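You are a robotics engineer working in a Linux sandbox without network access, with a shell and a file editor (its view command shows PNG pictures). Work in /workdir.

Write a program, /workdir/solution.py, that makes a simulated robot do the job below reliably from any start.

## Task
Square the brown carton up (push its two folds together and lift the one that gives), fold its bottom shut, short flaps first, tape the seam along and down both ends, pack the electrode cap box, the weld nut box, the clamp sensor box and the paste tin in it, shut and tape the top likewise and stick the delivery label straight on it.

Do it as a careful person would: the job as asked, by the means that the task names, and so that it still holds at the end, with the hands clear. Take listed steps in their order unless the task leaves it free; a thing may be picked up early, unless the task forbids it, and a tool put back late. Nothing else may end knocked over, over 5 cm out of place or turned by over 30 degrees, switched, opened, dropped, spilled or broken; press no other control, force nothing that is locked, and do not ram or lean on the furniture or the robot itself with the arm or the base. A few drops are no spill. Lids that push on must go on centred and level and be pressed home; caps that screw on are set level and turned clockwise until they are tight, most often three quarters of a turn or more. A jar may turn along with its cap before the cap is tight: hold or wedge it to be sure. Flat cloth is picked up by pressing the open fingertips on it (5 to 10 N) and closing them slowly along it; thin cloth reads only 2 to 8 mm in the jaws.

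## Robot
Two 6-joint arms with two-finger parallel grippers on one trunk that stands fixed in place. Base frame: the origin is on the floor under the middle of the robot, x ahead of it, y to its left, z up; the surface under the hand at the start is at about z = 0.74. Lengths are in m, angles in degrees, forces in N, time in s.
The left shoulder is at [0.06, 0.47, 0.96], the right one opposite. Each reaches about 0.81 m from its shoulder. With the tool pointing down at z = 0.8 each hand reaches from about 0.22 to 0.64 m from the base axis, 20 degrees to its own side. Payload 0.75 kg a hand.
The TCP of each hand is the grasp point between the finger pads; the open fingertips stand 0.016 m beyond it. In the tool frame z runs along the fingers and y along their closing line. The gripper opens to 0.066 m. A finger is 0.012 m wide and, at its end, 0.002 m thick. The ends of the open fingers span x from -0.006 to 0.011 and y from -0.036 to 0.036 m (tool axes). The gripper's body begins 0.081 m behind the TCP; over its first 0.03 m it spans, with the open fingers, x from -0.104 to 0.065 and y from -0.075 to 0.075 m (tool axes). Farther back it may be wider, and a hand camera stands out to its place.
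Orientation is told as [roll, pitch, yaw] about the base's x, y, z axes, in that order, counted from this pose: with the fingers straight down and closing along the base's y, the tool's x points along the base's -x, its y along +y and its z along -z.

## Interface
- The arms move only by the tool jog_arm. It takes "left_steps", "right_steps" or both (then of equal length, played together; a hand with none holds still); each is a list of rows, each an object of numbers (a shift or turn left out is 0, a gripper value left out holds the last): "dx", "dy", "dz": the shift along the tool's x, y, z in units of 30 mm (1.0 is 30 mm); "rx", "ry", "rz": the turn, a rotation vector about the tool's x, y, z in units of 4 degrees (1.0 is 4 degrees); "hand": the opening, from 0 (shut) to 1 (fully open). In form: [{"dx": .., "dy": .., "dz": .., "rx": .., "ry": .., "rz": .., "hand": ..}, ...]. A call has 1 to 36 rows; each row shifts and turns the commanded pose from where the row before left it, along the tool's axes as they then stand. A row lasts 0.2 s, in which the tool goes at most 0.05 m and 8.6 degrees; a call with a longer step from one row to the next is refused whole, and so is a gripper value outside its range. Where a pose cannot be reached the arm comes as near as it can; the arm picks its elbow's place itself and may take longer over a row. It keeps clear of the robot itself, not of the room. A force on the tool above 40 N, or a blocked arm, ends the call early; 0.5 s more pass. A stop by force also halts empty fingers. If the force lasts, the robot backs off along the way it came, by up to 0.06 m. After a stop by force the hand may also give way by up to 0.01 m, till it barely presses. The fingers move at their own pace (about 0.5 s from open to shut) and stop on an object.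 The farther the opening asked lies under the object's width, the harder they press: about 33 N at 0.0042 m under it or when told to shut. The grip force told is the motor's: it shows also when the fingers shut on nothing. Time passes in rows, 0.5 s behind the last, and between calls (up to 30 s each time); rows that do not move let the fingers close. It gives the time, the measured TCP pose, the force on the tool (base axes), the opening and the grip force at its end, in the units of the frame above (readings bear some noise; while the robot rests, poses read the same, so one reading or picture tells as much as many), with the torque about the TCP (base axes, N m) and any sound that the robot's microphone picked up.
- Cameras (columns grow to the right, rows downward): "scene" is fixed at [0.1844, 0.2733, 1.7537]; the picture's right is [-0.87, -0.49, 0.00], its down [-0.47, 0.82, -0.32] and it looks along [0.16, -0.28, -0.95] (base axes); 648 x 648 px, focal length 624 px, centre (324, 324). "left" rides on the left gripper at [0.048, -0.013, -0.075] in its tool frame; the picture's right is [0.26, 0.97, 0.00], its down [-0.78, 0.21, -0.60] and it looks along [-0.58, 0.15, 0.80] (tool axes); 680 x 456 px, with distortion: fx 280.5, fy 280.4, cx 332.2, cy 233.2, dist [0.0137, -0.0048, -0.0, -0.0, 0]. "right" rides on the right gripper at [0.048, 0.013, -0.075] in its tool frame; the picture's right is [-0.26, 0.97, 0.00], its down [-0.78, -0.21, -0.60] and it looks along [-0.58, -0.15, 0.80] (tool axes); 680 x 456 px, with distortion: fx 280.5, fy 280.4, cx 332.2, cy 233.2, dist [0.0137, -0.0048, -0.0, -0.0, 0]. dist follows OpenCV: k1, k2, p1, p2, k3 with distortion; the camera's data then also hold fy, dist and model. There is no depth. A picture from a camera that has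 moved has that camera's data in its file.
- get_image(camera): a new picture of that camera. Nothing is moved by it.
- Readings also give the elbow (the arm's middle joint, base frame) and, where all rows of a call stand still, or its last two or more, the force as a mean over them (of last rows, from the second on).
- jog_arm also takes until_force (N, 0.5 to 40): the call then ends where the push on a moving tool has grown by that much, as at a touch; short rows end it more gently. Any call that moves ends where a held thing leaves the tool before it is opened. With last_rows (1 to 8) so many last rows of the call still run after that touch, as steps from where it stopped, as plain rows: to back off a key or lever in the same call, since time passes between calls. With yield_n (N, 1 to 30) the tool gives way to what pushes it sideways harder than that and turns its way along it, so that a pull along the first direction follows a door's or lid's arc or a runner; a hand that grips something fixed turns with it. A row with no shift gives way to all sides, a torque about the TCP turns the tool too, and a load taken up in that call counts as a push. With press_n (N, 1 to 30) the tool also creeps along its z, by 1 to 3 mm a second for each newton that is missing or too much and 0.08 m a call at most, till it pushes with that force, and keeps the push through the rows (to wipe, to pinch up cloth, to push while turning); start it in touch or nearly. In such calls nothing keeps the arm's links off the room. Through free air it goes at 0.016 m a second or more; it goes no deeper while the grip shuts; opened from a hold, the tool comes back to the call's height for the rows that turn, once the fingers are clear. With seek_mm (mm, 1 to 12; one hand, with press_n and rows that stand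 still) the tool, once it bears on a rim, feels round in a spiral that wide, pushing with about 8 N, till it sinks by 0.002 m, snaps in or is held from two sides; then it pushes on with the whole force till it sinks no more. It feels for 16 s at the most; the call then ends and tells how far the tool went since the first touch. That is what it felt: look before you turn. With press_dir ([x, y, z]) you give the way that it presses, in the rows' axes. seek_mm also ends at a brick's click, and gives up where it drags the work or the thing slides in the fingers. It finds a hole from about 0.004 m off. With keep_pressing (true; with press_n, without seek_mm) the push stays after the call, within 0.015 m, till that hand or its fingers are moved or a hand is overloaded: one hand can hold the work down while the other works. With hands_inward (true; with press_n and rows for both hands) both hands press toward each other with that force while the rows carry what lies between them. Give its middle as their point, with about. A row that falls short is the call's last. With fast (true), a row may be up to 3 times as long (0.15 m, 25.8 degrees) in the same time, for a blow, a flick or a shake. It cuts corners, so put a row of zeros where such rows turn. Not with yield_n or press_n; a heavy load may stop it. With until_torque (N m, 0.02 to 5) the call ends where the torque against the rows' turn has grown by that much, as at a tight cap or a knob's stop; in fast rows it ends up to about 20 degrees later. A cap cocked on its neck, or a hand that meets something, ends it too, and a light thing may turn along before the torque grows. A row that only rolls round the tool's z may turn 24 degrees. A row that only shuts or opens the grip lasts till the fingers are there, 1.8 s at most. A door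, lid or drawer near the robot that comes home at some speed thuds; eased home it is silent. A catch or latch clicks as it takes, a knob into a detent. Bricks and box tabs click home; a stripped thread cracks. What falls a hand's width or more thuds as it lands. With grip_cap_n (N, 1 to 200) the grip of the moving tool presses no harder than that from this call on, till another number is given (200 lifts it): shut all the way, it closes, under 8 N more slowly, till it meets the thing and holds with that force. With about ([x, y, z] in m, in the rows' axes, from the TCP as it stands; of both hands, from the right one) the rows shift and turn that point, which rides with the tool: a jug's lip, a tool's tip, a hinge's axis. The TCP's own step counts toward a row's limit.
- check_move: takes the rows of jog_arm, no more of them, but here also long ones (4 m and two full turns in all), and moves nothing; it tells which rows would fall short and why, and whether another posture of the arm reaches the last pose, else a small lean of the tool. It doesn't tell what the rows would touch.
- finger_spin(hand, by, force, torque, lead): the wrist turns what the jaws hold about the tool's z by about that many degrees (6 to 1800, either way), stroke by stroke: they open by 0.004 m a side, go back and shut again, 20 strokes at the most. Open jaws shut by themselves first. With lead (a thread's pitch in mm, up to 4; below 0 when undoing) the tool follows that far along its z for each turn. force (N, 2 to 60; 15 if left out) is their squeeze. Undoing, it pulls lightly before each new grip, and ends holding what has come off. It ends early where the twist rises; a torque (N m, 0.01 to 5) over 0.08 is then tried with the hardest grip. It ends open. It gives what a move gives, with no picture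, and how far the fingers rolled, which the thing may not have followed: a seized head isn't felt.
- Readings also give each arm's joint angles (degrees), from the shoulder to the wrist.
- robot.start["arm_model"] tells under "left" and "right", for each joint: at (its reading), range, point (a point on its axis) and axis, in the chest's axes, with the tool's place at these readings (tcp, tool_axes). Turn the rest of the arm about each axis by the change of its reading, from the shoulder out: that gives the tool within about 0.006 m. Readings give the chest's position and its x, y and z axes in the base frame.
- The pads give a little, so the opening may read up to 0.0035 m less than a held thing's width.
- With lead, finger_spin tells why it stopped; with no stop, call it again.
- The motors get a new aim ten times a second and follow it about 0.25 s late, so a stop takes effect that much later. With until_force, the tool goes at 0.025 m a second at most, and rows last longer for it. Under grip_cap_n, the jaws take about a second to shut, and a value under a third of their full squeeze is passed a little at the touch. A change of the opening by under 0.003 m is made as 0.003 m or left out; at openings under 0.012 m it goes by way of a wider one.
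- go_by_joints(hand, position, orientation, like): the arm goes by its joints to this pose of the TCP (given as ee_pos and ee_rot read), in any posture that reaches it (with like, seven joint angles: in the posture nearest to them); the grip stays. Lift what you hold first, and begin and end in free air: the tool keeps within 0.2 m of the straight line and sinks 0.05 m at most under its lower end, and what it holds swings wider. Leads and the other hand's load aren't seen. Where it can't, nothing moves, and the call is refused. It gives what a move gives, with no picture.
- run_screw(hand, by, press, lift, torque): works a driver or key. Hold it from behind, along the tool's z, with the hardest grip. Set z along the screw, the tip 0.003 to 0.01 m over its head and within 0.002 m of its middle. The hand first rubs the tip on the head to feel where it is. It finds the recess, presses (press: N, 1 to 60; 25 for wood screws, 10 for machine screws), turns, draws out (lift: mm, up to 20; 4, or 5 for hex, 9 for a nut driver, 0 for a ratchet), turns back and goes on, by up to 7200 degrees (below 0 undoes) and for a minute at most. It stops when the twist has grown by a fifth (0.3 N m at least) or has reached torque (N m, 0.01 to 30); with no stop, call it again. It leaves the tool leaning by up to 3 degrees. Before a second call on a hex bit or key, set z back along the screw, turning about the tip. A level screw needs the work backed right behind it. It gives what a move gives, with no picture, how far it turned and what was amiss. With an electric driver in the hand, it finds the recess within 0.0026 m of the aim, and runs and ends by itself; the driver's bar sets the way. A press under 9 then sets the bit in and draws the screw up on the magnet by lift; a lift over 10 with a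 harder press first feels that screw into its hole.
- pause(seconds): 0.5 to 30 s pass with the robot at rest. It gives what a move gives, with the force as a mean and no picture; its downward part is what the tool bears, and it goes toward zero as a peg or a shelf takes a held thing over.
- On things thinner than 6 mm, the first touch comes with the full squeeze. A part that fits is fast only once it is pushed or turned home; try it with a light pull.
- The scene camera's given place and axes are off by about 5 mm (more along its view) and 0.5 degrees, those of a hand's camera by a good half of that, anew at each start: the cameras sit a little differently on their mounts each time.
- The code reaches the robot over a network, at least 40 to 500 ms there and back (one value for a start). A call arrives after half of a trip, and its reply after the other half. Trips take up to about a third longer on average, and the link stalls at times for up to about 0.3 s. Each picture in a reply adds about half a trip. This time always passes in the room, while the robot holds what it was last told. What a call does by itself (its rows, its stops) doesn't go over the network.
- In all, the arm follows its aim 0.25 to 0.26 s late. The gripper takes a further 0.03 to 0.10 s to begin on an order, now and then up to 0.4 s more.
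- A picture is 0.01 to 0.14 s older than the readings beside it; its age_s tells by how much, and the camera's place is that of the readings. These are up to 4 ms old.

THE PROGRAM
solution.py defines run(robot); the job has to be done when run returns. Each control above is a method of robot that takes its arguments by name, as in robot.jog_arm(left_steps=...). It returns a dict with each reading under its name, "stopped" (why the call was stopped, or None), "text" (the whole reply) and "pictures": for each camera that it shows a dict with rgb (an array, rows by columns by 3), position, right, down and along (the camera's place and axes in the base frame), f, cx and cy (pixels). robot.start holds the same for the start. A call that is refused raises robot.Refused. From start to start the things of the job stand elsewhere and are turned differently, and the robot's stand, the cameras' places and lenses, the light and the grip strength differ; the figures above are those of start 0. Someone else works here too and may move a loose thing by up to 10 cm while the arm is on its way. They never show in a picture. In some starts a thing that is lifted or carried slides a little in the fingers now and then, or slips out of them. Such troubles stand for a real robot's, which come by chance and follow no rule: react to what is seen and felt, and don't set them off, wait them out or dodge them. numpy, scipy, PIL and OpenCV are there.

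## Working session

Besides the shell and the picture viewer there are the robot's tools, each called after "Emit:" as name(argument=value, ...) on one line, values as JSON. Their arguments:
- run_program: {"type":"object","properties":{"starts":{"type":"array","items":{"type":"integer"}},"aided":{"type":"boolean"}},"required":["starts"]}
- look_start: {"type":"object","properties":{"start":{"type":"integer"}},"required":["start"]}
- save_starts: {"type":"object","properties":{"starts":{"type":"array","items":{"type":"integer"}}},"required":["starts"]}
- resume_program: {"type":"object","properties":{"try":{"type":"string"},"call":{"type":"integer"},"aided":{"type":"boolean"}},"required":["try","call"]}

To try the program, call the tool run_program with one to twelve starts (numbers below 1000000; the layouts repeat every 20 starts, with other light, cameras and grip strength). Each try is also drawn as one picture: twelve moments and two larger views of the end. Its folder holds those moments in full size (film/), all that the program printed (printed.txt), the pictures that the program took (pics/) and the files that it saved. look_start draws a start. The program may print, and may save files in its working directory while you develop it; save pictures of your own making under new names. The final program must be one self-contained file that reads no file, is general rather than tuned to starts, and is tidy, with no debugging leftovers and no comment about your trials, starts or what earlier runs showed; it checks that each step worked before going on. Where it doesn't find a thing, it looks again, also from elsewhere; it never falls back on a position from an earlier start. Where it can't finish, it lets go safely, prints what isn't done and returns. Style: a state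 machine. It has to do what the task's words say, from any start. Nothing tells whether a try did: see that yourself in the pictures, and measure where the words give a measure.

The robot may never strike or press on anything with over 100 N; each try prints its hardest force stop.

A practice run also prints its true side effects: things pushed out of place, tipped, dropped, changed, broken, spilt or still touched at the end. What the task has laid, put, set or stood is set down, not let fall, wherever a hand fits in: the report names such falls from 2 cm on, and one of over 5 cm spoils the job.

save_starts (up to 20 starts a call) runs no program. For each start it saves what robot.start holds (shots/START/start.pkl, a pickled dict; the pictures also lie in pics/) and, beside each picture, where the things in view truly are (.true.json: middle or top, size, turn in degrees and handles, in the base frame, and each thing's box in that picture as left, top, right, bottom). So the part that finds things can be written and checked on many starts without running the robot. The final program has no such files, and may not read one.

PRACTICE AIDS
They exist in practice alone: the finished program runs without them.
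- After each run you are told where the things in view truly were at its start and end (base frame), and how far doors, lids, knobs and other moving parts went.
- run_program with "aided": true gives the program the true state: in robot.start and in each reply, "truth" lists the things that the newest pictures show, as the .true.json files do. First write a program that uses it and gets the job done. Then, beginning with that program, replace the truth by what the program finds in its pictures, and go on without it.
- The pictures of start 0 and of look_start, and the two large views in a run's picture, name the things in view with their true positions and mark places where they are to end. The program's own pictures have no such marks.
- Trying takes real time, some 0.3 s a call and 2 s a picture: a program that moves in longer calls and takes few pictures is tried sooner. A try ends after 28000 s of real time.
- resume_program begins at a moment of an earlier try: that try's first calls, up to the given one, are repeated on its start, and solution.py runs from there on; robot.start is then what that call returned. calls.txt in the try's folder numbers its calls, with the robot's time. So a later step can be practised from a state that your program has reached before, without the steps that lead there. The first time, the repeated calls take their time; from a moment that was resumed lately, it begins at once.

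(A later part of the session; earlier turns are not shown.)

```bash
cd /workdir; wc -l src/*.py; cat src/10_math.py src/15_solids.py src/16_things.py
```

```text
   136 src/10_math.py
   147 src/15_solids.py
    72 src/16_things.py
   402 src/20_arms.py
   146 src/30_views.py
   203 src/40_fit.py
   215 src/50_ways.py
   163 src/60_bench.py
   160 src/65_hands.py
   571 src/70_job.py
  2215 total
import copy
import re
from collections import Counter
from contextlib import suppress
from itertools import groupby, islice

import cv2
import numpy as np
from scipy import sparse
from scipy.sparse.csgraph import connected_components
from scipy.sparse.linalg import spsolve

X, Y, Z = np.eye(3)
TABLE = 0.74
SIDES = {"left": -1.0, "right": 1.0}


class Failed(Exception):
    """A step did not work."""


class NoWay(Failed):
    """An arm cannot get to where it is wanted."""


class Stopped(Failed):
    """The robot ended a move early."""


# ---------------------------------------------------------------- geometry

def vec(*values):
    return np.array(values, float)


def norm(v):
    return float(np.linalg.norm(v))


def unit(v):
    return np.asarray(v, float) / norm(v)


def cosd(angle):
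    return np.cos(np.radians(angle))


def sind(angle):
    return np.sin(np.radians(angle))


def wrap(angle, period=360.0):
    return (angle + period / 2) % period - period / 2


def heading(v):
    return float(np.degrees(np.arctan2(v[1], v[0])))


def turn(rotvec):
    """Rotation matrix of a rotation vector in degrees."""
    return cv2.Rodrigues(np.radians(np.asarray(rotvec, float)))[0]


def rotvec(rotation):
    return np.degrees(cv2.Rodrigues(np.ascontiguousarray(rotation))[0].ravel())


def axes_zx(z, x):
    z = unit(z)
    x = unit(x - z * (x @ z))
    return np.column_stack([x, np.cross(z, x), z])


def axes_zy(z, y):
    z = unit(z)
    y = unit(y - z * (y @ z))
    return np.column_stack([np.cross(y, z), y, z])


class Pose:
    """A place p and axes R. pose @ pose chains two, pose(point) maps points."""

    def __init__(self, p=(0, 0, 0), R=np.eye(3)):
        self.p = np.array(p, float)
        self.R = np.array(R, float)

    def __matmul__(self, other):
        return Pose(self.p + self.R @ other.p, self.R @ other.R)

    def __call__(self, *points):
        points = np.asarray(points[0] if len(points) == 1 else points, float)
        return points @ self.R.T + self.p

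    def __add__(self, shift):
        return Pose(self.p + shift, self.R)

    def inverse(self):
        return Pose(-self.R.T @ self.p, self.R.T)

    def toward(self, other, part):
        return Pose(self.p + part * (other.p - self.p), self.R @ turn(part * rotvec(self.R.T @ other.R)))

    def gap(self, other):
        """Distance and angle to another pose."""
        return norm(other.p - self.p), norm(rotvec(self.R.T @ other.R))


def level(p, yaw):
    return Pose(p, turn(yaw * Z))


def place_of(pose):
    """(x, y, yaw) of a level pose; None of None."""
    return pose and vec(*pose.p[:2], heading(pose.R[:, 0]))


DOWN = np.diag([-1.0, 1.0, -1.0])
FINGERTIP = vec(0, 0, 0.016)
FULL_OPENING = 0.066


def tool_at(point, R, held=FINGERTIP):
    """The tool pose with axes R that puts the tool's point `held` at `point`."""
    return Pose(np.asarray(point, float) - R @ held, R)


def from_euler(angles):
    roll, pitch, yaw = angles
    return turn(yaw * Z) @ turn(pitch * Y) @ turn(roll * X) @ DOWN


def to_euler(R):
    M = R @ DOWN
    return np.degrees([np.arctan2(M[2, 1], M[2, 2]), -np.arcsin(np.clip(M[2, 0], -1, 1)),
                       np.arctan2(M[1, 0], M[0, 0])])


# ---------------------------------------------------------------- solids

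class Solid:
    """A block with its middle and axes at `pose`."""

    def __init__(self, pose, size):
        self.pose = pose
        self.size = np.array(size, float)

    def moved(self, pose):
        return Solid(pose @ self.pose, self.size)

    def corners(self):
        return self.pose(np.array([(x, y, z) for x in (-0.5, 0.5) for y in (-0.5, 0.5) for z in (-0.5, 0.5)]) * self.size)

    def skin(self, spacing):
        """Points spread over its faces."""
        ticks = [np.linspace(-0.5, 0.5, int(np.ceil(length / spacing)) + 1) for length in self.size]
        grid = np.stack(np.meshgrid(*ticks), -1).reshape(-1, 3)
        return self.pose(grid[np.abs(grid).max(1) > 0.499] * self.size)


def span(xs, ys, zs):
    low, high = np.sort([xs, ys, zs]).T
    return Solid(Pose((low + high) / 2), high - low)


def drum(middle, radius, height):
    """Points round both ends of an upright cylinder."""
    return np.array([(radius * cosd(a), radius * sind(a), z * height) for a in range(0, 360, 15) for z in (-0.5, 0.5)]) + middle


class Crowd:
    """Solids gathered for quick tests of distance."""

    def __init__(self, solids):
        self.middles = np.array([s.pose.p for s in solids]).reshape(-1, 3)
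        self.axes = np.array([s.pose.R for s in solids]).reshape(-1, 3, 3)
        self.halves = np.array([s.size / 2 for s in solids]).reshape(-1, 1, 3)

    def distance(self, points, horizon=0.06):
        """The least distance from the points to a solid: below zero inside one, and `horizon` at the most."""
        middle = points.mean(0)
        radius = np.linalg.norm(points - middle, axis=1).max()
        near = self.distances(middle[None], slice(None))[:, 0] < radius + horizon
        return min(horizon, float(self.distances(points, near).min())) if near.any() else horizon

    def distances(self, points, chosen):
        over = np.abs((points - self.middles[chosen, None]) @ self.axes[chosen]) - self.halves[chosen]
        return np.linalg.norm(np.maximum(over, 0), axis=2) + np.minimum(over.max(2), 0)


WRIST_PARTS = [span((-0.026, 0.026), (-0.075, 0.075), (-0.112, -0.081)),
               span((0.026, 0.066), (-0.03, 0.03), (-0.112, -0.078)),
               span((-0.107, -0.026), (-0.022, 0.022), (-0.13, -0.081)),
               span((-0.045, 0.035), (-0.036, 0.036), (-0.22, -0.112))]
WRIST_SKIN = np.vstack([part.skin(0.02) for part in WRIST_PARTS])
FINGER_SKIN = np.array([(x * (1 + 22 * back), y * (0.003 + 0.38 * back), 0.016 - back)
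                        for back in np.linspace(0, 0.09, 8) for x in (-0.006, 0.009) for y in (0, 1)])
FOREARM_PART = span((-0.032, 0.032), (-0.036, 0.036), (-0.33, 0))
FOREARM_SKIN = FOREARM_PART.skin(0.04)
FURNITURE = [span((-0.5, 1.2), (-1.2, 1.2), (0.5, TABLE)), span((-0.5, 0.173), (-0.7, 0.7), (0.5, 0.843))]


def hand_skin(width):
    finger = FINGER_SKIN + Y * width / 2
    return np.vstack([WRIST_SKIN, finger, finger * (1, -1, 1)])


def hand_solids(width):
    return WRIST_PARTS + [span((-0.012, 0.016), (-width / 2 - 0.014, width / 2 + 0.014), (-0.025, 0.016)),
                          span((-0.018, 0.026), (-width / 2 - 0.034, width / 2 + 0.034), (-0.081, -0.025))]


# ---------------------------------------------------------------- the carton's shape

LENGTH, WIDTH, HEIGHT, CARD = 0.24, 0.17, 0.101, 0.004
FLAT = 2.5
WALLS = ("front", "right", "back", "left")
HINGE = {"front": 0.0505, "back": 0.0505, "left": 0.047, "right": 0.047}
FLAP = {"front": 0.087, "back": 0.087, "left": 0.086, "right": 0.086}
HALF_LENGTH, HALF_WIDTH, HALF_HEIGHT = LENGTH / 2 + CARD, WIDTH / 2 + CARD, HEIGHT / 2 + CARD / 2


class Carton:
    """The carton on the table. In its own axes x runs across it, y along it and z through its two ends.

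    `place` is (x, y, yaw) of its middle. Lying, its +z end faces the robot. `spread` is the angle between
    the front and the left wall: 0 when flat, 90 when square. `flaps` holds the angles of the flaps at the
    +z end, 0 when open and 90 when shut; `sealed` tells whether the other end is shut.
    """

    def __init__(self, place, lying=False, spread=90.0, sealed=False, flaps=(0, 0, 0, 0)):
        self.place, self.lying, self.spread, self.sealed = np.array(place, float), lying, spread, sealed
        self.flaps = np.array(flaps, float)
        rise = CARD + WIDTH / 2 * sind(spread) if lying else HALF_HEIGHT if sealed else HINGE["front"] + FLAP["front"]
        self.middle = level((*place[:2], TABLE + rise), place[2])
        self.pose = self.middle @ Pose(R=turn(-90 * lying * Y))

    def changed(self, **changes):
        return Carton(**{name: changes.get(name, getattr(self, name)) for name in ("place", "lying", "spread", "sealed", "flaps")})

    def fold(self, name):
        """A fold between two walls, named by the wall that follows it."""
        across = WIDTH / 2 * vec(sind(self.spread), -cosd(self.spread), 0)
        x, y = {"front": (-1, 1), "right": (-1, -1), "back": (1, -1), "left": (1, 1)}[name]
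        return x * across + y * LENGTH / 2 * Y

    def wall(self, name):
        """The middle of a wall; x points out of the carton."""
        start, end = self.fold(name), self.fold(WALLS[(WALLS.index(name) + 1) % 4])
        R = axes_zy(Z, end - start)
        return self.pose @ Pose((start + end) / 2 + R[:, 0] * CARD / 2, R)

    def underside(self):
        """The level pose of the wall on which it lies."""
        return Pose((*self.wall("front").p[:2], TABLE), self.middle.R)

    def opened(self, underside, spread):
        """The carton as it would lie on that underside."""
        return self.changed(place=(*underside(0, -WIDTH / 2 * cosd(spread), 0)[:2], place_of(underside)[2]), spread=spread)

    def flap(self, end, name, angle=None):
        """The middle of a flap's crease; x points out of its outer face and z toward its free edge."""
        if angle is None:
            angle = self.flaps[WALLS.index(name)] if end > 0 else 90 * self.sealed
        return self.wall(name) @ Pose(R=np.diag([1.0, end, end])) @ Pose(HINGE[name] * Z, turn(-angle * Y))

    def is_flat(self):
        return bool(self.spread < 6)

    def short_flaps_in(self):
        return min(self.flaps[1], self.flaps[3]) > 68

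    def solids(self):
        panels = []
        for name in WALLS:
            long = name in ("front", "back")
            panels.append(Solid(self.wall(name), (CARD, LENGTH if long else WIDTH, HEIGHT)))
            panels += [Solid(self.flap(end, name) @ Pose(FLAP[name] / 2 * Z), (CARD, LENGTH if long else WIDTH - 0.006, FLAP[name]))
                       for end in (1, -1)]
        return panels

    def pieces(self):
        return [panel.corners() for panel in self.solids()]


# ---------------------------------------------------------------- the other things' shapes

class Item:
    """A thing to pack. `pose` is that of its middle, with x along its length; None once it is packed."""

    def __init__(self, name, colour, size, slot):
        self.name, self.colour, self.size, self.slot = name, colour, vec(*size), vec(*slot)
        self.round = size[0] == size[1]
        self.pose = None

    def __str__(self):
        return self.name

    def resting(self, place):
        return level((*place[:2], TABLE + self.size[2] / 2), place[2])

    def solid(self, pose=None):
        return Solid(pose or self.pose, self.size)

    def grips(self, tilts):
        """Poses of the tool, in the item's axes, that take it across its width."""
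        point = (max(self.size[2] - 0.01, 0.024) - self.size[2] / 2) * Z
        return [Pose(point, turn(spin * Z) @ turn(pitch * Y) @ turn(roll * X) @ DOWN)
                for pitch, roll in tilts for spin in range(0, 360, 30 if self.round else 180)]

    def label(self, place):
        """The white label on its top."""
        top = self.resting(place) + Z * self.size[2] / 2
        return [drum(top.p, 0.0265, 0)[::2] if self.round else Solid(top, self.size * (0.9, 0.735, 0)).corners()]


def packing_list():
    """The items, each with its corner of the carton as signs of x and y."""
    return [Item("electrode cap box", "orange", (0.088, 0.04, 0.028), (1, -1)),
            Item("weld nut box", "green", (0.07, 0.048, 0.038), (1, 1)),
            Item("clamp sensor box", "blue", (0.095, 0.045, 0.034), (-1, 1)),
            Item("paste tin", "yellow", (0.056, 0.056, 0.037), (-1, -1))]


# The tape gun's axes: x from the middle of its handle to its head, z up as it lies on its side.
GUN_PARTS = [span((-0.06, 0.08), (-0.014, 0.014), (-0.018, 0.018)), span((0.17, 0.246), (-0.045, 0.0), (-0.028, 0.028)),
             *(Solid(level((0.127, 0.026, 0), angle), (0.1, 0.041, 0.052)) for angle in (0, 45, 90, 135))]
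GUN_MASS, GUN_CENTRE = 0.4, vec(0.113, 0.01, 0)
ROLLER, ROLLER_RADIUS = vec(0.233, -0.0314, 0), 0.012
GUN_GRIP, GUN_GRIP_REVERSED = (Pose((0.05, 0, 0.005), turn(yaw * Z) @ DOWN) for yaw in (180, 0))


def gun_resting(place):
    return level((*place[:2], TABLE + 0.029), place[2])


def gun_pieces(pose, whole_roll=False):
    """Its red handle, and its roll of tape or only the red hub of that."""
    roll = drum((0.127, 0.0265, 0), 0.0533, 0.048) if whole_roll else drum((0.127, 0.0265, 0.027), 0.0363, 0)[::2]
    red = [span((-0.06, 0.0675), (-0.0102, 0.0102), (-0.015, 0.015)), span((0.055, 0.0675), (-0.0102, 0.0102), (-0.026, 0))]
    return [pose(piece) for piece in (*(part.corners() for part in red), roll)]


# The label's axes: x along it, from the end that hangs over the feeder's edge.
LABEL_SIZE, FEEDER_HEIGHT = vec(0.114, 0.076, 0), 0.075
LABEL_PINCH = vec(-0.04, 0, 0)
FEEDER = span((-0.035, 0.087), (-0.061, 0.061), (-FEEDER_HEIGHT, 0))


def label_resting(place):
    return level((*place[:2], TABLE + FEEDER_HEIGHT), place[2])


LEAFLET_WIDTH, LEAFLET_HEIGHT, LEAFLET_LEAN = 0.42, 0.306, 30.0
BACK_WALL = span((0.76, 0.9), (-1, 1), (TABLE, 1.6))
```

```bash
cd /workdir; cat src/20_arms.py
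```

```text
# ---------------------------------------------------------------- arms

UPPER_ARM, FOREARM, HAND = vec(0.06, 0, 0.3), 0.3, 0.2
JOINT_RANGE = np.array([[-165, 165], [-98, 67], [17, 173], [-168, 168], [-98, 112], [-168, 168]], float)
FRICTION = vec(0.11, 0.12, 0.36, 0.22, 0.22, 0.16)
FRICTION_PER_NM = vec(0, 0.08, 0, 0, 0, 0)
SAG_PER_NM = vec(0, 0.18, 0.06, 0.7, 0.3, 0.8)
GIVE_PER_NM = vec(0.85, 0.22, 0.25, 1.0, 0.8, 1.0)
FARTHEST_AIM = 0.048


def shoulder(side):
    return vec(0.06, -0.47 * SIDES[side], 0.96)


def chain(side, q):
    """Tool pose, and a point on each joint's axis with that axis."""
    s = SIDES[side]
    base = turn(s * q[0] * Z)
    upper = base @ turn(q[1] * Y)
    fore = base @ turn((q[1] + q[2]) * Y)
    elbow = shoulder(side) + upper @ UPPER_ARM
    wrist = elbow + FOREARM * fore[:, 2]
    rolled = fore @ turn(s * q[3] * Z)
    R = rolled @ turn(q[4] * Y) @ turn(s * q[5] * Z)
    points = np.array([shoulder(side), shoulder(side), elbow, wrist, wrist, wrist])
    axes = np.array([s * Z, base[:, 1], base[:, 1], s * fore[:, 2], rolled[:, 1], s * R[:, 2]])
    return Pose(wrist + HAND * R[:, 2], R), points, axes


def forward(side, q):
    return chain(side, q)[0]


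def postures(side, pose):
    """The joint angles that give a tool pose, whatever their ranges: with the wrist bent down, and bent up."""
    s = SIDES[side]
    w = pose.p - HAND * pose.R[:, 2] - shoulder(side)
    a, b = norm(UPPER_ARM), FOREARM
    cosine = (w @ w - a * a - b * b) / (2 * a * b)
    if abs(cosine) > 1:
        return []
    bend, crank = np.degrees(np.arccos(cosine)), heading(UPPER_ARM[[2, 0]])
    lean = heading((w[2], np.hypot(w[0], w[1]))) - heading((a + b * cosine, b * sind(bend))) - crank
    M = (turn(heading(w) * Z) @ turn((lean + bend + crank) * Y)).T @ pose.R
    pitch = np.degrees(np.arccos(np.clip(M[2, 2], -1, 1)))
    roll, spin = heading(M[:2, 2]), heading((-M[2, 0], M[2, 1]))
    return [vec(s * heading(w), lean, bend + crank, s * wrap(roll + flip), sign * pitch, s * wrap(spin + flip))
            for flip, sign in ((0, 1), (180, -1))]


def inverse(side, pose, near=None):
    """Joint angles for a tool pose (nearest to `near`, else with the wrist bent down), or None."""
    q = min(postures(side, pose), key=lambda q: -q[4] if near is None else np.abs(q - near).sum(), default=None)
    return q if q is not None and np.all(q >= JOINT_RANGE[:, 0]) and np.all(q <= JOINT_RANGE[:, 1]) else None


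class Load:
    """A thing in a hand: the tool's pose in its axes, its width there, and its solids, centre of mass and working point."""

    def __init__(self, thing, grip, width, solids, mass=0.0, centre=(0, 0, 0), point=None):
        self.thing, self.grip, self.width, self.mass = thing, grip, width, mass
        held = grip.inverse()
        self.solids, self.centre = [solid.moved(held) for solid in solids], held(centre)
        self.point = FINGERTIP if point is None else held(point)
        self.skin = np.vstack([np.zeros((0, 3))] + [solid.skin(0.02) for solid in self.solids])


NOTHING = Load(None, Pose(), 0, [])


def weight_torques(side, q, load):
    """The torque of the arm's and its load's weight about each joint."""
    tool, points, axes = chain(side, q)
    masses = [(2, 0.8, (points[1] + points[2]) / 2), (3, 0.9, (points[2] + points[3]) / 2),
              (6, 0.75, tool(-0.015, 0, -0.105)), (6, load.mass, tool(load.centre))]
    torques = np.zeros(6)
    for joints, mass, centre in masses:
        arm = centre - points[:joints]
        torques[:joints] += 9.81 * mass * (axes[:joints, 1] * arm[:, 0] - axes[:joints, 0] * arm[:, 1])
    return torques


def push_torques(side, q, force, point):
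    """The joint torques with which the tool's `point` pushes with `force`."""
    tool, points, axes = chain(side, q)
    return np.cross(axes, tool(point) - points) @ force


def comfort(q):
    """At least 1 where the joints are well inside their ranges and the arm is not stretched out."""
    return min((q - JOINT_RANGE[:, 0]).min(), (JOINT_RANGE[:, 1] - q).min(), q[2] - 42, abs(q[4]) - 2) / 12


class Key:
    """A moment on a hand's way: the tool's pose, its opening (None holds it) and the force that it pushes with.

    `pace` is how far the tool may go in one row on its way there.
    """

    def __init__(self, pose, opening=None, push=(0, 0, 0), pace=0.015):
        self.pose, self.opening, self.push, self.pace = pose, opening, np.array(push, float), pace

    def rows_to(self, key, point):
        distance, angle = (self.pose @ Pose(point)).gap(key.pose @ Pose(point))
        shutting = 0 if None in (self.opening, key.opening) else abs(key.opening - self.opening)
        return int(np.ceil(max(distance / key.pace, angle / 5, norm(key.push - self.push) / 4, shutting / 0.008, 1) - 1e-6))

    def toward(self, key, part, point):
        pose = (self.pose @ Pose(point)).toward(key.pose @ Pose(point), part) @ Pose(-point)
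        opening = key.opening if None in (self.opening, key.opening) else self.opening + part * (key.opening - self.opening)
        return Key(pose, opening, self.push + part * (key.push - self.push))


def filled_in(keys):
    """The keys, with more of them between those that lie far apart."""
    full = keys[:1]
    for a, b in zip(keys, keys[1:]):
        distance, angle = a.pose.gap(b.pose)
        count = int(max(distance / 0.035, angle / 16)) + 1
        full += [a.toward(b, i / count, FINGERTIP) for i in range(1, count + 1)]
    return full


class Arm:
    """One arm. Its poses are true ones: the joints' zero errors, sag and friction are allowed for."""

    def __init__(self, side):
        self.side = side
        self.zero, self.shift = np.zeros(6), np.zeros(3)
        self.load = NOTHING

    def recalibrate(self, zero, shift):
        self.q = self.q + zero - self.zero
        self.zero, self.shift = zero, shift

    def read(self, reply):
        self.angles = np.delete(np.array(reply[self.side + "_joint angles"], float), 2)
        self.width, self.force = float(reply[self.side + "_width"]), vec(*reply[self.side + "_wrist_force"])

    def at(self, q):
        return forward(self.side, q) + self.shift

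    def reach(self, pose, near=None):
        return inverse(self.side, pose + -self.shift, near)

    @property
    def pose(self):
        return self.at(self.angles + self.zero)

    @property
    def goal(self):
        return self.at(self.q)

    def idle(self):
        return self.load is NOTHING and not self.push.any()

    def has_lost_load(self):
        return self.width < self.load.width - 0.008

    def take_measured(self):
        """The robot has set its command so that the arm stays where it is; that command is only roughly known."""
        self.lead, self.push, self.opening, self.adrift = np.zeros(6), np.zeros(3), None, True
        self.q = self.angles + self.zero
        self.sent = forward(self.side, self.angles - 0.65 * SAG_PER_NM * weight_torques(self.side, self.q, NOTHING))

    def command_for(self, q):
        """Step the goal to q; gives the joint angles to ask for so that the arm gets there."""
        self.lead = np.clip(self.lead + (q - self.q) / 0.2, -1, 1)
        self.q = q
        torques = weight_torques(self.side, q, self.load)
        friction = FRICTION + FRICTION_PER_NM * np.abs(torques)
        give = GIVE_PER_NM * push_torques(self.side, q, self.push, self.load.point)
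        if give.any():
            give *= min(1, FARTHEST_AIM / max(norm(forward(self.side, q + give).p - forward(self.side, q).p), 1e-6))
        return q - self.zero - SAG_PER_NM * torques + self.lead * friction + give

    def row_to(self, pose, opening):
        """The row of jog_arm that takes the command on to this pose."""
        step, self.sent = self.sent.inverse() @ pose, pose
        row = dict(zip(("dx", "dy", "dz", "rx", "ry", "rz"), np.r_[step.p / 0.03, rotvec(step.R) / 4].tolist()))
        if opening is not None:
            self.opening, row["hand"] = opening, float(np.clip(opening / FULL_OPENING, 0, 1))
        return row

    def frames(self, q):
        tool, points, axes = chain(self.side, q)
        return tool + self.shift, Pose(points[3] + self.shift, axes_zy(points[3] - points[2], axes[4]))

    def solids(self, q=None, width=None):
        tool, forearm = self.frames(self.q if q is None else q)
        parts = hand_solids(self.width if width is None else width) + self.load.solids
        return [part.moved(tool) for part in parts] + [FOREARM_PART.moved(forearm)]

    def clearance(self, q, crowd, width):
        """How far the arm is from the crowd; without a width, the fingers and what they hold do not count."""
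        tool, forearm = self.frames(q)
        hand = WRIST_SKIN if width is None else np.vstack([hand_skin(width), self.load.skin])
        return min(crowd.distance(tool(hand)), crowd.distance(forearm(FOREARM_SKIN)))

    def line(self, start, keys):
        """Joint angles for a row of keys, or None where the arm cannot follow them."""
        path = [start]
        for key in keys:
            path.append(self.reach(key.pose, path[-1]))
            if path[-1] is None or np.abs(path[-1] - path[-2]).max() > 100:
                return None
        return path[1:]

    def rehearse(self, keys, clear, touched, bar=-np.inf):
        """How well the arm would get through the keys (1 at best, below 0 if not at all), and its joint path.

        It is to keep off the crowd `clear`; only its fingers may touch the crowd `touched`.
        Ways that do no better than `bar` are not followed up.
        """
        best = (-np.inf, None)
        if not all(postures(self.side, key.pose + -self.shift) for key in keys):
            return best
        keys = filled_in(keys)
        for first in postures(self.side, keys[0].pose + -self.shift):
            path = self.line(first, keys)
            if path:
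                merit, width = min(1, *map(comfort, path)) - 0.1 * (first[4] < 0), self.width
                for q, key in zip(path, keys):
                    width = width if key.opening is None else key.opening
                    if merit > max(bar, best[0]):
                        merit = min(merit, self.clearance(q, clear, width) / 0.02, self.clearance(q, touched, None) / 0.015)
                best = max(best, (merit, path), key=lambda found: found[0])
        return best


def other(side):
    return "left" if side == "right" else "right"


def joint_steps(side, start, end, step, swing):
    """Even steps of the joints, in each of which the tool goes and turns no more than so much."""
    samples = [forward(side, q) for q in np.linspace(start, end, 7)]
    count = max(6 * max(d / step, a / swing) for d, a in (a.gap(b) for a, b in zip(samples, samples[1:])))
    count = max(count, np.abs(end - start).max() / (1.6 * swing), 1)
    return list(np.linspace(start, end, int(np.ceil(count)) + 1)[1:])


def find_route(arm, end, crowd, width, margin):
    """Joint angles, from where the arm is to `end`, between which it moves clear of the crowd."""
    side, start = arm.side, arm.q
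    ends = [(forward(side, q)(FINGERTIP), arm.clearance(q, crowd, width)) for q in (start, end)]

    def free(a, b):
        steps = joint_steps(side, a, b, 0.015, 5.0)
        for q in steps[::-4] + steps:
            tip = forward(side, q)(FINGERTIP)
            needed = min(margin, *(gap - 0.003 + 0.1 * norm(tip - at) for at, gap in ends))
            if arm.clearance(q, crowd, width) < needed:
                return False
        return True

    if free(start, end):
        return [start, end]
    chance = np.random.default_rng(0)

    def aside(q):
        for _ in range(20):
            pose = forward(side, q)
            shift = chance.uniform(0, 0.12) * Z - chance.uniform(0, 0.08) * pose.R[:, 2] + chance.normal(0, 0.03, 3)
            found = inverse(side, pose + shift, q)
            if found is not None:
                return found
        return q - chance.uniform(3, 15) * np.eye(6)[1]

    def cost(route):
        return sum(norm((b - a) * (1, 1, 1, 0.4, 0.4, 0.25)) for a, b in zip(route, route[1:]))

    for stops in (1, 2, 3):
        routes = [[start] + [aside(start + (end - start) * part) for part in parts] + [end]
                  for parts in np.sort(np.clip(chance.uniform(-0.4, 1.4, (40 * stops, stops)), 0, 1))]
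        for route in sorted(routes, key=cost):
            if all(free(a, b) for a, b in zip(route, route[1:])):
                return route
    raise NoWay(f"the {side} arm finds no free way")


class Arms:
    """Both arms, moved together through jog_arm."""

    def __init__(self, robot):
        self.robot = robot
        self.left, self.right = Arm("left"), Arm("right")
        self.sounds = Counter()
        self.note(robot.start)
        self.left.take_measured()
        self.right.take_measured()

    def __getitem__(self, side):
        return getattr(self, side)

    def note(self, reply):
        self.left.read(reply)
        self.right.read(reply)
        self.sounds.update(re.findall(r"\w+", " ".join(re.findall(r"heard:(.*)", reply.get("text", "")))))

    def anchor(self, side, q):
        """Send a free arm by its joints to a goal near by, so that later steps count from a known place."""
        arm = self[side]
        q = arm.command_for(q)
        arm.sent, arm.adrift = forward(side, q), False
        self.move(self.robot.go_by_joints, hand=side, position=arm.sent.p.tolist(),
                  orientation=to_euler(arm.sent.R).tolist(), like=np.insert(q, 2, 0).tolist())

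    def move(self, control, **arguments):
        """Call a control, and see that the move has run to its end with nothing lost."""
        try:
            reply = control(**arguments)
        except self.robot.Refused as refusal:
            reply = dict(self.robot.pause(seconds=0.5), stopped=f"refused: {refusal}")
        self.note(reply)
        if reply["stopped"]:
            self.left.take_measured()
            self.right.take_measured()
            raise Stopped(reply["stopped"])
        for side in SIDES:
            self[side].adrift |= f"{side} hand out of reach" in reply["text"]
            if self[side].has_lost_load():
                raise Failed(f"the {self[side].load.thing} has slipped out of the {side} hand")

    def play(self, paths):
        """Run equally long paths of joint angles, each with an opening and a push."""
        standing = {side: (self[side].q, self[side].opening, self[side].push) for side in SIDES}
        rows, owners = {side: [] for side in paths}, []
        for index, moments in enumerate(zip(*paths.values())):
            targets, count = {}, 1
            for side, (q, _, push) in zip(paths, moments):
                arm = self[side]
                arm.push, swing = push, np.abs(q - arm.q).max()
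                targets[side] = forward(side, arm.command_for(q))
                distance, angle = arm.sent.gap(targets[side])
                count = max(count, distance / 0.048, angle / 8.3, swing / 12.5)
            for left in range(int(np.ceil(count)), 0, -1):
                owners.append(index)
                for side, (_, opening, _) in zip(paths, moments):
                    rows[side].append(self[side].row_to(self[side].sent.toward(targets[side], 1 / left), opening))
        for first in range(0, len(owners), 36):
            try:
                self.move(self.robot.jog_arm, **{side + "_steps": rows[side][first:first + 36] for side in paths})
            except Stopped as stop:
                brushed = re.search(r"row (\d+) \((left|right) hand\): the held thing left", str(stop))
                if not brushed or self[brushed[2]].load is not NOTHING:
                    for side in SIDES:
                        if side not in paths and side not in str(stop) and standing[side][2].any():
                            self.play({side: [standing[side]] * 2})
                    raise
                index = owners[min(first + int(brushed[1]), len(owners)) - 1]
                return self.play({side: paths.get(side, [standing[side]] * (owners[-1] + 1))[index:] for side in SIDES})

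    def follow(self, **tracks):
        """Move one hand or both, in step, straight from key to key."""
        between = {side: [] for side in tracks}
        at = {side: Key(self[side].goal, self[side].opening, self[side].push) for side in tracks}
        for keys in zip(*tracks.values()):
            count = max(at[side].rows_to(key, self[side].load.point) for side, key in zip(tracks, keys))
            for side, key in zip(tracks, keys):
                between[side] += [at[side].toward(key, i / count, self[side].load.point) for i in range(1, count + 1)]
                at[side] = key
        paths = {side: self[side].line(self[side].q, keys) for side, keys in between.items()}
        if None in paths.values():
            raise Failed("an arm cannot follow its path")
        self.play({side: [(q, key.opening, key.push) for q, key in zip(paths[side], between[side])] for side in tracks})

    def travel(self, side, end, things, opening=None, margin=0.025):
        """A free move to joint angles, round the things and the other arm."""
        arm = self[side]
        crowd = Crowd(things + FURNITURE + self[other(side)].solids())
        if arm.clearance(end, crowd, arm.width if opening is None else opening) < 0:
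            raise NoWay(f"there is no room where the {side} hand is to go")
        narrow = arm.width if opening is None else min(arm.width, opening)
        stops = find_route(arm, end, crowd, narrow, margin)
        path = [arm.q] * (1 + int((arm.width - narrow) / 0.04))
        for a, b in zip(stops, stops[1:]):
            if arm.load is NOTHING:
                path += joint_steps(side, a, b, 0.04, 7.5)
            else:
                path += [a + (b - a) * sind(angle) ** 2 for angle in np.linspace(0, 90, 3 + len(joint_steps(side, a, b, 0.02, 4)))]
        narrowing = opening if narrow == opening else None
        moments = [(q, narrowing, 0 * Z) for q in path] + [(end, opening, 0 * Z)] * 2 * (narrowing != opening)
        legs = [list(leg) for _, leg in groupby(moments, lambda moment: moment[0][4] > 0)]
        for leg, onward in zip(legs, legs[1:]):
            # Rows cannot tell the arm how to pass through a straight wrist; it does that by its joints.
            onward[:] = [moment for moment in onward if abs(moment[0][4]) > 8] or onward[-1:]
            self.play({side: leg[:1] + [moment for moment in leg[1:] if abs(moment[0][4]) > 8]})
            self.anchor(side, onward[0][0])
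        self.play({side: legs[-1]})
        if arm.adrift or norm(arm.pose.p - arm.goal.p) > 0.009 or np.abs(arm.angles + arm.zero - end).max() > 10:
            self.anchor(side, end)

    def grip(self, side, opening):
        self[side].opening = opening
        self.move(self.robot.jog_arm, **{side + "_steps": [{"hand": float(np.clip(opening / FULL_OPENING, 0, 1))}]})

    def wait(self, seconds):
        self.note(self.robot.pause(seconds=seconds))
```

```bash
cd /workdir; cat src/50_ways.py
```

```text
# ---------------------------------------------------------------- the hands' ways

SKIMMING = 0.0015


def leaning(side, tilt, spin=0.0):
    """Tool axes that point `tilt` degrees from straight down toward the other arm, closing along x till spun."""
    s = SIDES[side]
    return axes_zx((0, s * sind(tilt), -cosd(tilt)), vec(0, -s * cosd(tilt), -sind(tilt))) @ turn(spin * Z)


def opening_way(side, carton, goal, slant, along, lean=40, rise=0.006):
    """Come down to the table beside a fold of the lying carton; squeeze the folds; lift the right one; swing it up.

    A flat carton gives only to a push right at its creases, so the fingertips bear there, the right one `rise` over
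    the table, and it is opened half way. Else the right finger bears with its flank, and the underside is dragged to `goal`.
    """
    tip = vec(0.0025 + 0.0085 * np.sign(slant), 0, 0.016)
    start, underside = carton.spread, carton.underside() @ Pose(0.003 * Y)

    def key(angle, force, gap=0.0, height=None, down=0, pace=0.008):
        frame = underside if carton.is_flat() else underside.toward(goal, np.interp(angle, (max(start, 37), max(start + 1, 75)), (0, 1)))
        upper = vec(along, -LENGTH / 2 - WIDTH * cosd(angle), CARD + WIDTH * sind(angle))
        lower = vec(along, LENGTH / 2, CARD)
        if side == "left":
            point, force = vec(along, LENGTH / 2 + 0.005 + 0.3 * gap, SKIMMING + np.interp(angle, (30, 40), (0, 0.003))), min(force, 14)
            R = from_euler((np.interp(angle, (60, 90), (-lean, -42)), 0, np.interp(angle, (45, 80), (slant, 0))))
        elif carton.is_flat():
            point, R, down = upper - (0, 0.002 + gap, CARD + WIDTH * sind(start) - rise), from_euler((35, 0, -slant)), 0
        else:
            point, R, down = upper - (0, 0.004 + gap, 0.01), from_euler((10 - 0.15 * angle, -slant, 0)), 0
        point[2] = point[2] if height is None else height
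        return Key(frame @ tool_at(point, R, tip), 0, frame.R @ (SIDES[side] * force * unit(lower - upper) - down * Z), pace)

    over = 0.07 + WIDTH * sind(start) * (side == "right")
    lowest = SKIMMING if side == "left" or carton.is_flat() else None
    arrive = [key(start, 0, 0.02, over), key(start, 0, 0.017, lowest and 0.012, pace=0.012), key(start, 0, 0.017, lowest, pace=0.003)]
    squeeze = [key(start, 0, 0.017, lowest and 0.009), key(start, 0, 0.012, down=3, pace=0.004), key(start, 0, down=3, pace=0.004),
               key(start, 10, down=3)]
    forces = {6: 16, 9: 18, 12: 16, 16: 13, 22: 11, 30: 8, 37: 6, 45: 5, 55: 4, 65: 4, 75: 3, 83: 3, 90: 3}
    lift = [key(angle, force, down=3) for angle, force in forces.items() if start < angle <= 30]
    swing = [key(angle, force) for angle, force in forces.items() if max(start, 30) < angle <= (45 if carton.is_flat() else 90)]
    leave = [key(30, 4), key(20, 0), key(20, 0, 0.03, 0.01 if side == "left" else None), key(20, 0, 0.03, over + 0.02)]
    return [arrive, squeeze, lift, swing] + [leave] * carton.is_flat()


def creasing_way(underside, slant, along, farthest=135):
    """The right hand bears on the lying carton's upper right fold; it rocks that past square, so that it stays square."""
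    def key(angle, press, off=0.0):
        radial = vec(0, -cosd(angle), sind(angle))
        fold = vec(along, -LENGTH / 2 - 0.002 - off, 0.0055 + off) + WIDTH * radial
        return Key(underside @ tool_at(fold, from_euler((-30, -slant, 0)), vec(0.0025, 0.005, 0.0013)), 0, -press * underside.R @ radial, 0.008)

    return [[key(93, 0), key(96, 5)], [key(angle, 5) for angle in np.linspace(105, farthest, 4)],
            [key(angle, 0) for angle in np.linspace(farthest, 88, 5)] + [key(88, 0, 0.03)]]


def carrying_way(side, start, end, contact, roll, spin):
    """Pinch the carton between its end walls, lift it, roll it about its length and set it down.

    `start` and `end` are the level poses of its middle, `contact` is where the hands bear, counted from
    there. The left hand is a pivot; the right one turns the carton with its two open fingers.
    """
    s = SIDES[side]

    def key(middle, rolled=0.0, force=14.0, gap=0.002, pace=0.012):
        point = turn(rolled * Y) @ contact - s * (LENGTH / 2 + CARD / 2 + gap) * Y
        if side == "left" or not roll:
            R, opening = leaning(side, 50, spin), 0
        else:
            R, opening = turn((spin + rolled) * Y) @ leaning(side, 90 - 12 * cosd(spin + rolled)), 0.055
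        return Key(middle @ tool_at(point, R), opening, s * force * middle.R[:, 1], pace)

    height = 0.95 if roll else start.p[2] + 0.025
    lifted, above = (Pose((*pose.p[:2], height), pose.R) for pose in (start, end))
    turning = lifted.toward(above, 0.5) if not roll else Pose((max(end.p[0], 0.36), *above.p[1:]), start.toward(end, 0.5).R)
    keys = [key(start, force=0, gap=0.025), key(start, force=0, pace=0.006), key(start), key(start), key(lifted)]
    keys += [key(turning, rolled) for rolled in np.linspace(0, roll, 1 + abs(roll) // 30)]
    return [keys + [key(above, roll), key(end + 0.012 * Z, roll), key(end + -0.001 * Z, roll, pace=0.005),
                    key(end, roll, 0), key(end, roll, 0, 0.025, 0.006)]]


def short_flap_way(side, carton, tilt):
    """Fold a short flap in with one finger, rolling the hand so that the other brings the front flap over it; draw out."""
    s = SIDES[side]
    wall = carton.flap(1, side, 0) @ Pose(R=turn(s * 90 * Z))

    def key(angle, spin=0, opening=FULL_OPENING, gap=0.004, inward=0, down=0, out=0.0, pace=0.015):
        radius = np.interp(angle, (0, 90), (0.05, 0.035))
        tip = vec(-0.034, s * (radius * sind(angle) - gap * cosd(angle) - out), radius * cosd(angle) + gap * sind(angle) + 0.4 * out)
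        pose = Pose(wall(tip), carton.pose.R @ leaning(side, tilt, s * spin)) @ Pose((0, s * (opening / 2 + 0.001), -0.016))
        return Key(pose, opening, wall.R @ vec(0, s * inward, -down), pace)

    outside, inside = key(90, 90, gap=0.008, out=0.09, pace=0.01), key(90, 90, gap=0.008, pace=0.01)
    keys = [outside, inside]
    if not carton.short_flaps_in():
        keys = [key(0, gap=0.03), key(0, gap=0.008, pace=0.01)]
        keys += [key(angle, inward=np.interp(angle, (0, 42, 98), (0, 4, 0)), down=6 * angle / 98) for angle in range(7, 99, 7)]
        keys += [key(98, spin, gap=0.002, down=6) for spin in (30, 60)]
    keys += [key(98, 90, opening, gap=0.002, down=6) for opening in (FULL_OPENING, 0.022, 0.022)]
    return [keys, [key(98, 90, gap=0.002, down=4), inside, outside]]


def back_flap_way(carton, slant):
    """The right hand comes round the back flap's edge; swings it most of the way down; slips off it."""
    def key(angle, opening, out=0.0, down=0):
        flap = carton.flap(1, "back", angle)
        ahead = cosd(slant) * flap.R[:, 1] - sind(slant) * flap.R[:, 2]
        return Key(Pose(flap(0, -0.115, 0.066) - out * ahead, axes_zy(ahead, flap.R[:, 0])), opening, -down * Z, 0.012)

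    start = min(carton.flaps[2], 70)
    return [[key(start, 0.04, 0.05), key(start, 0.04)], [key(angle, 0, down=4) for angle in np.linspace(start, 75, 7)[1:]],
            [key(75, 0.012), key(75, 0.012), key(75, 0.012, 0.05)]]


def front_flap_way(carton, tilt):
    """One finger of the left hand swings the front flap down while the other comes over the back flap; both press them shut."""
    R = carton.pose.R @ leaning("left", tilt)

    def key(angle, gap=0.004, down=0):
        tip = carton.flap(1, "front", angle)(gap, -0.085, np.interp(angle, (35, 75), (0.068, 0.056)))
        return Key(tool_at(tip, R, vec(0, -FULL_OPENING / 2 - 0.001, 0.016)), FULL_OPENING, -down * Z, 0.01)

    return [[key(30, 0.025)] + [key(angle, down=down) for angle, down in zip(np.linspace(30, 75, 7), np.linspace(1, 8, 7))],
            [Key(tool_at(carton.pose(0, 0.085, HALF_HEIGHT + 0.002), R), FULL_OPENING, -18 * Z, 0.004)]]


def steadying_way(carton, across, along, tilt, bearing, spin):
    """The left hand bears on a long flap, clear of the seam."""
    R = carton.pose.R @ turn(bearing * Z) @ leaning("left", tilt, spin)
    return [[Key(tool_at(carton.pose(across, along, HALF_HEIGHT + height), R), 0, -down * Z, pace)
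             for height, down, pace in ((0.03, 0, 0.01), (0.002, 0, 0.008), (0.002, 18, 0.008))]]


def taping_way(carton, grip, near, far):
    """The tape gun's way: up the right end; along the seam to the middle; on till it touches the left end; down that; away.

    `grip` is the tool's pose in the gun's axes, `near` and `far` are the gun's leans at the two ends. Going down, the
    roller is apt to dig in, so it bears lightly, and is eased off and pressed on again after each short stretch.
    """
    def key(y, z, lean, push=(0, 0), pace=0.008):
        gun = Pose(R=axes_zx(-X, vec(0, -sind(lean), -cosd(lean))))
        return Key(carton.pose @ Pose((0, y, z)) @ gun @ Pose(-ROLLER) @ grip, None, carton.pose.R @ vec(0, *push), pace)

    end, top = HALF_LENGTH + ROLLER_RADIUS, HALF_HEIGHT + ROLLER_RADIUS
    stations = HALF_HEIGHT - vec(0.016, 0.029, 0.042, 0.055)
    low = stations[-1]
    rising = [key(-end - 0.03, low + 0.01, near), key(-end, low, near, pace=0.006), key(-end, low, near, (7, 0)),
              key(-end, top, near, (7, 3), 0.005), key(-end + 0.004, top + 0.01, near + 10, (4, 3), 0.004),
              key(-HALF_LENGTH + 0.01, top + 0.01, -15, (3, 0), 0.004)]
    along = [key(-HALF_LENGTH + 0.014, top, -5, (2, -9), 0.004), key(0, top, -5, (1, -9))]
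    corner = [(HALF_LENGTH + 0.02 * cosd(angle), HALF_HEIGHT + 0.02 * sind(angle)) for angle in (75, 45, 15)]
    onward = [key(HALF_LENGTH - 0.008, top, -5, (1, -9))]
    onward += [key(y, z, lean, pace=0.004) for (y, z), lean in zip(corner, np.linspace(-5, far, 5)[1:4])]
    onward += [key(end + 0.01, stations[0], far, pace=0.005), key(end, stations[0], far, (-7, 0), 0.004)]
    down = []
    for above, below in zip(stations, stations[1:]):
        down += [key(end, above, far, (-2, 0)), key(end, below, far, (-3, 0), 0.004), key(end + 0.005, below, far, pace=0.004),
                 key(end, below, far, (-7, 0), 0.003)]
    away = [key(end + 0.005, low, far), key(end + 0.035, low + 0.01, 45), key(end + 0.06, low + 0.05, 25),
            key(end + 0.06, top + 0.1, 0, pace=0.012)]
    return [rising, along, onward, down, away]


def lowering_way(pose, opening, height=0.08):
    """Come straight down to a pose."""
    return [[Key(pose + height * Z, opening), Key(pose + 0.02 * Z, opening, pace=0.012), Key(pose, opening, pace=0.005)]]


def packing_way(carton, item, grip, spin, lean):
    """Lower an item into its corner of the carton, with the hand leaning toward the middle."""
    across, along = item.slot
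    _, width, height = item.size
    R = turn(-across * 19 * Y) @ turn(along * lean * X) @ turn(spin * Z)
    rest = vec(across * 0.039, along * 0.052, 2 * CARD - HALF_HEIGHT + (np.abs(R[2]) @ item.size) / 2)
    return [[Key(carton.pose @ Pose(rest * (inward, inward, 1) + rise * Z, R) @ grip, None, pace=pace)
             for inward, rise, pace in ((0.5, 0.21, 0.015), (0.85, 0.09, 0.012), (1, 0.015, 0.01), (1, 0, 0.004))]]


def label_grip(skew, flip):
    """The tool's pose in the label's axes as it pinches the label's near end by its faces."""
    return tool_at(LABEL_PINCH, turn(skew * Z) @ axes_zy(X, flip * Z))


def tipped(label, pitch, shift=0 * Z):
    """The label's pose as its pinched end is shifted, and tipped so that its far end points down."""
    return label @ Pose(LABEL_PINCH + shift, turn(pitch * Y)) @ Pose(-LABEL_PINCH)


def peeling_way(label, grip, pitch):
    """Come round the label's overhanging end; peel it off the feeder."""
    pinch = tipped(label, pitch) @ grip
    return [[Key(pinch + -back * pinch.R[:, 2], 0.03, pace=pace) for back, pace in ((0.06, 0.015), (0.02, 0.01), (0, 0.004))],
            [Key(tipped(label, pitch, vec(ahead, 0, up)) @ grip, 0, pace=pace) for ahead, up, pace in ((0.017, 0.06, 0.004), (0.01, 0.11, 0.008))]]


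def laying_way(place, grip, pitch):
    """Set the label's far end down and lower the rest round it; draw the fingers out from under it."""
    free = LABEL_SIZE[0] / 2 - LABEL_PINCH[0]

    def key(slope, up=0.0, back=0.0, opening=0.0, pace=0.004):
        return Key(tipped(place, pitch, vec(free * (1 - cosd(slope)) - back, 0, free * sind(slope) + up)) @ grip, opening, pace=pace)

    return [[key(pitch, 0.04)], [key(pitch, 0.01, pace=0.008)] + [key(slope) for slope in np.linspace(pitch, 4, 4)],
            [key(4, 0.005, opening=0.012), key(4, 0.005, 0.035, 0.012, 0.003), key(4, 0.04, 0.08, 0.012, 0.01)]]


def dabbing_way(place, stations, opening, tilt, spin):
    """The right hand presses the label down at each station along it, and stays on the last."""
    R = place.R @ turn(90 * Z) @ leaning("right", tilt, spin)
    keys = [Key(tool_at(place(along, 0, height), R), opening, -down * Z, 0.006)
            for along in stations for height, down in ((0.008, 0), (0, 2), (0, 8), (0.002, 0), (0.008, 0))]
    return [[Key(keys[0].pose + 0.04 * Z, opening)] + keys[:-2], [Key(keys[-1].pose + 0.04 * Z, opening, pace=0.01)]]
```

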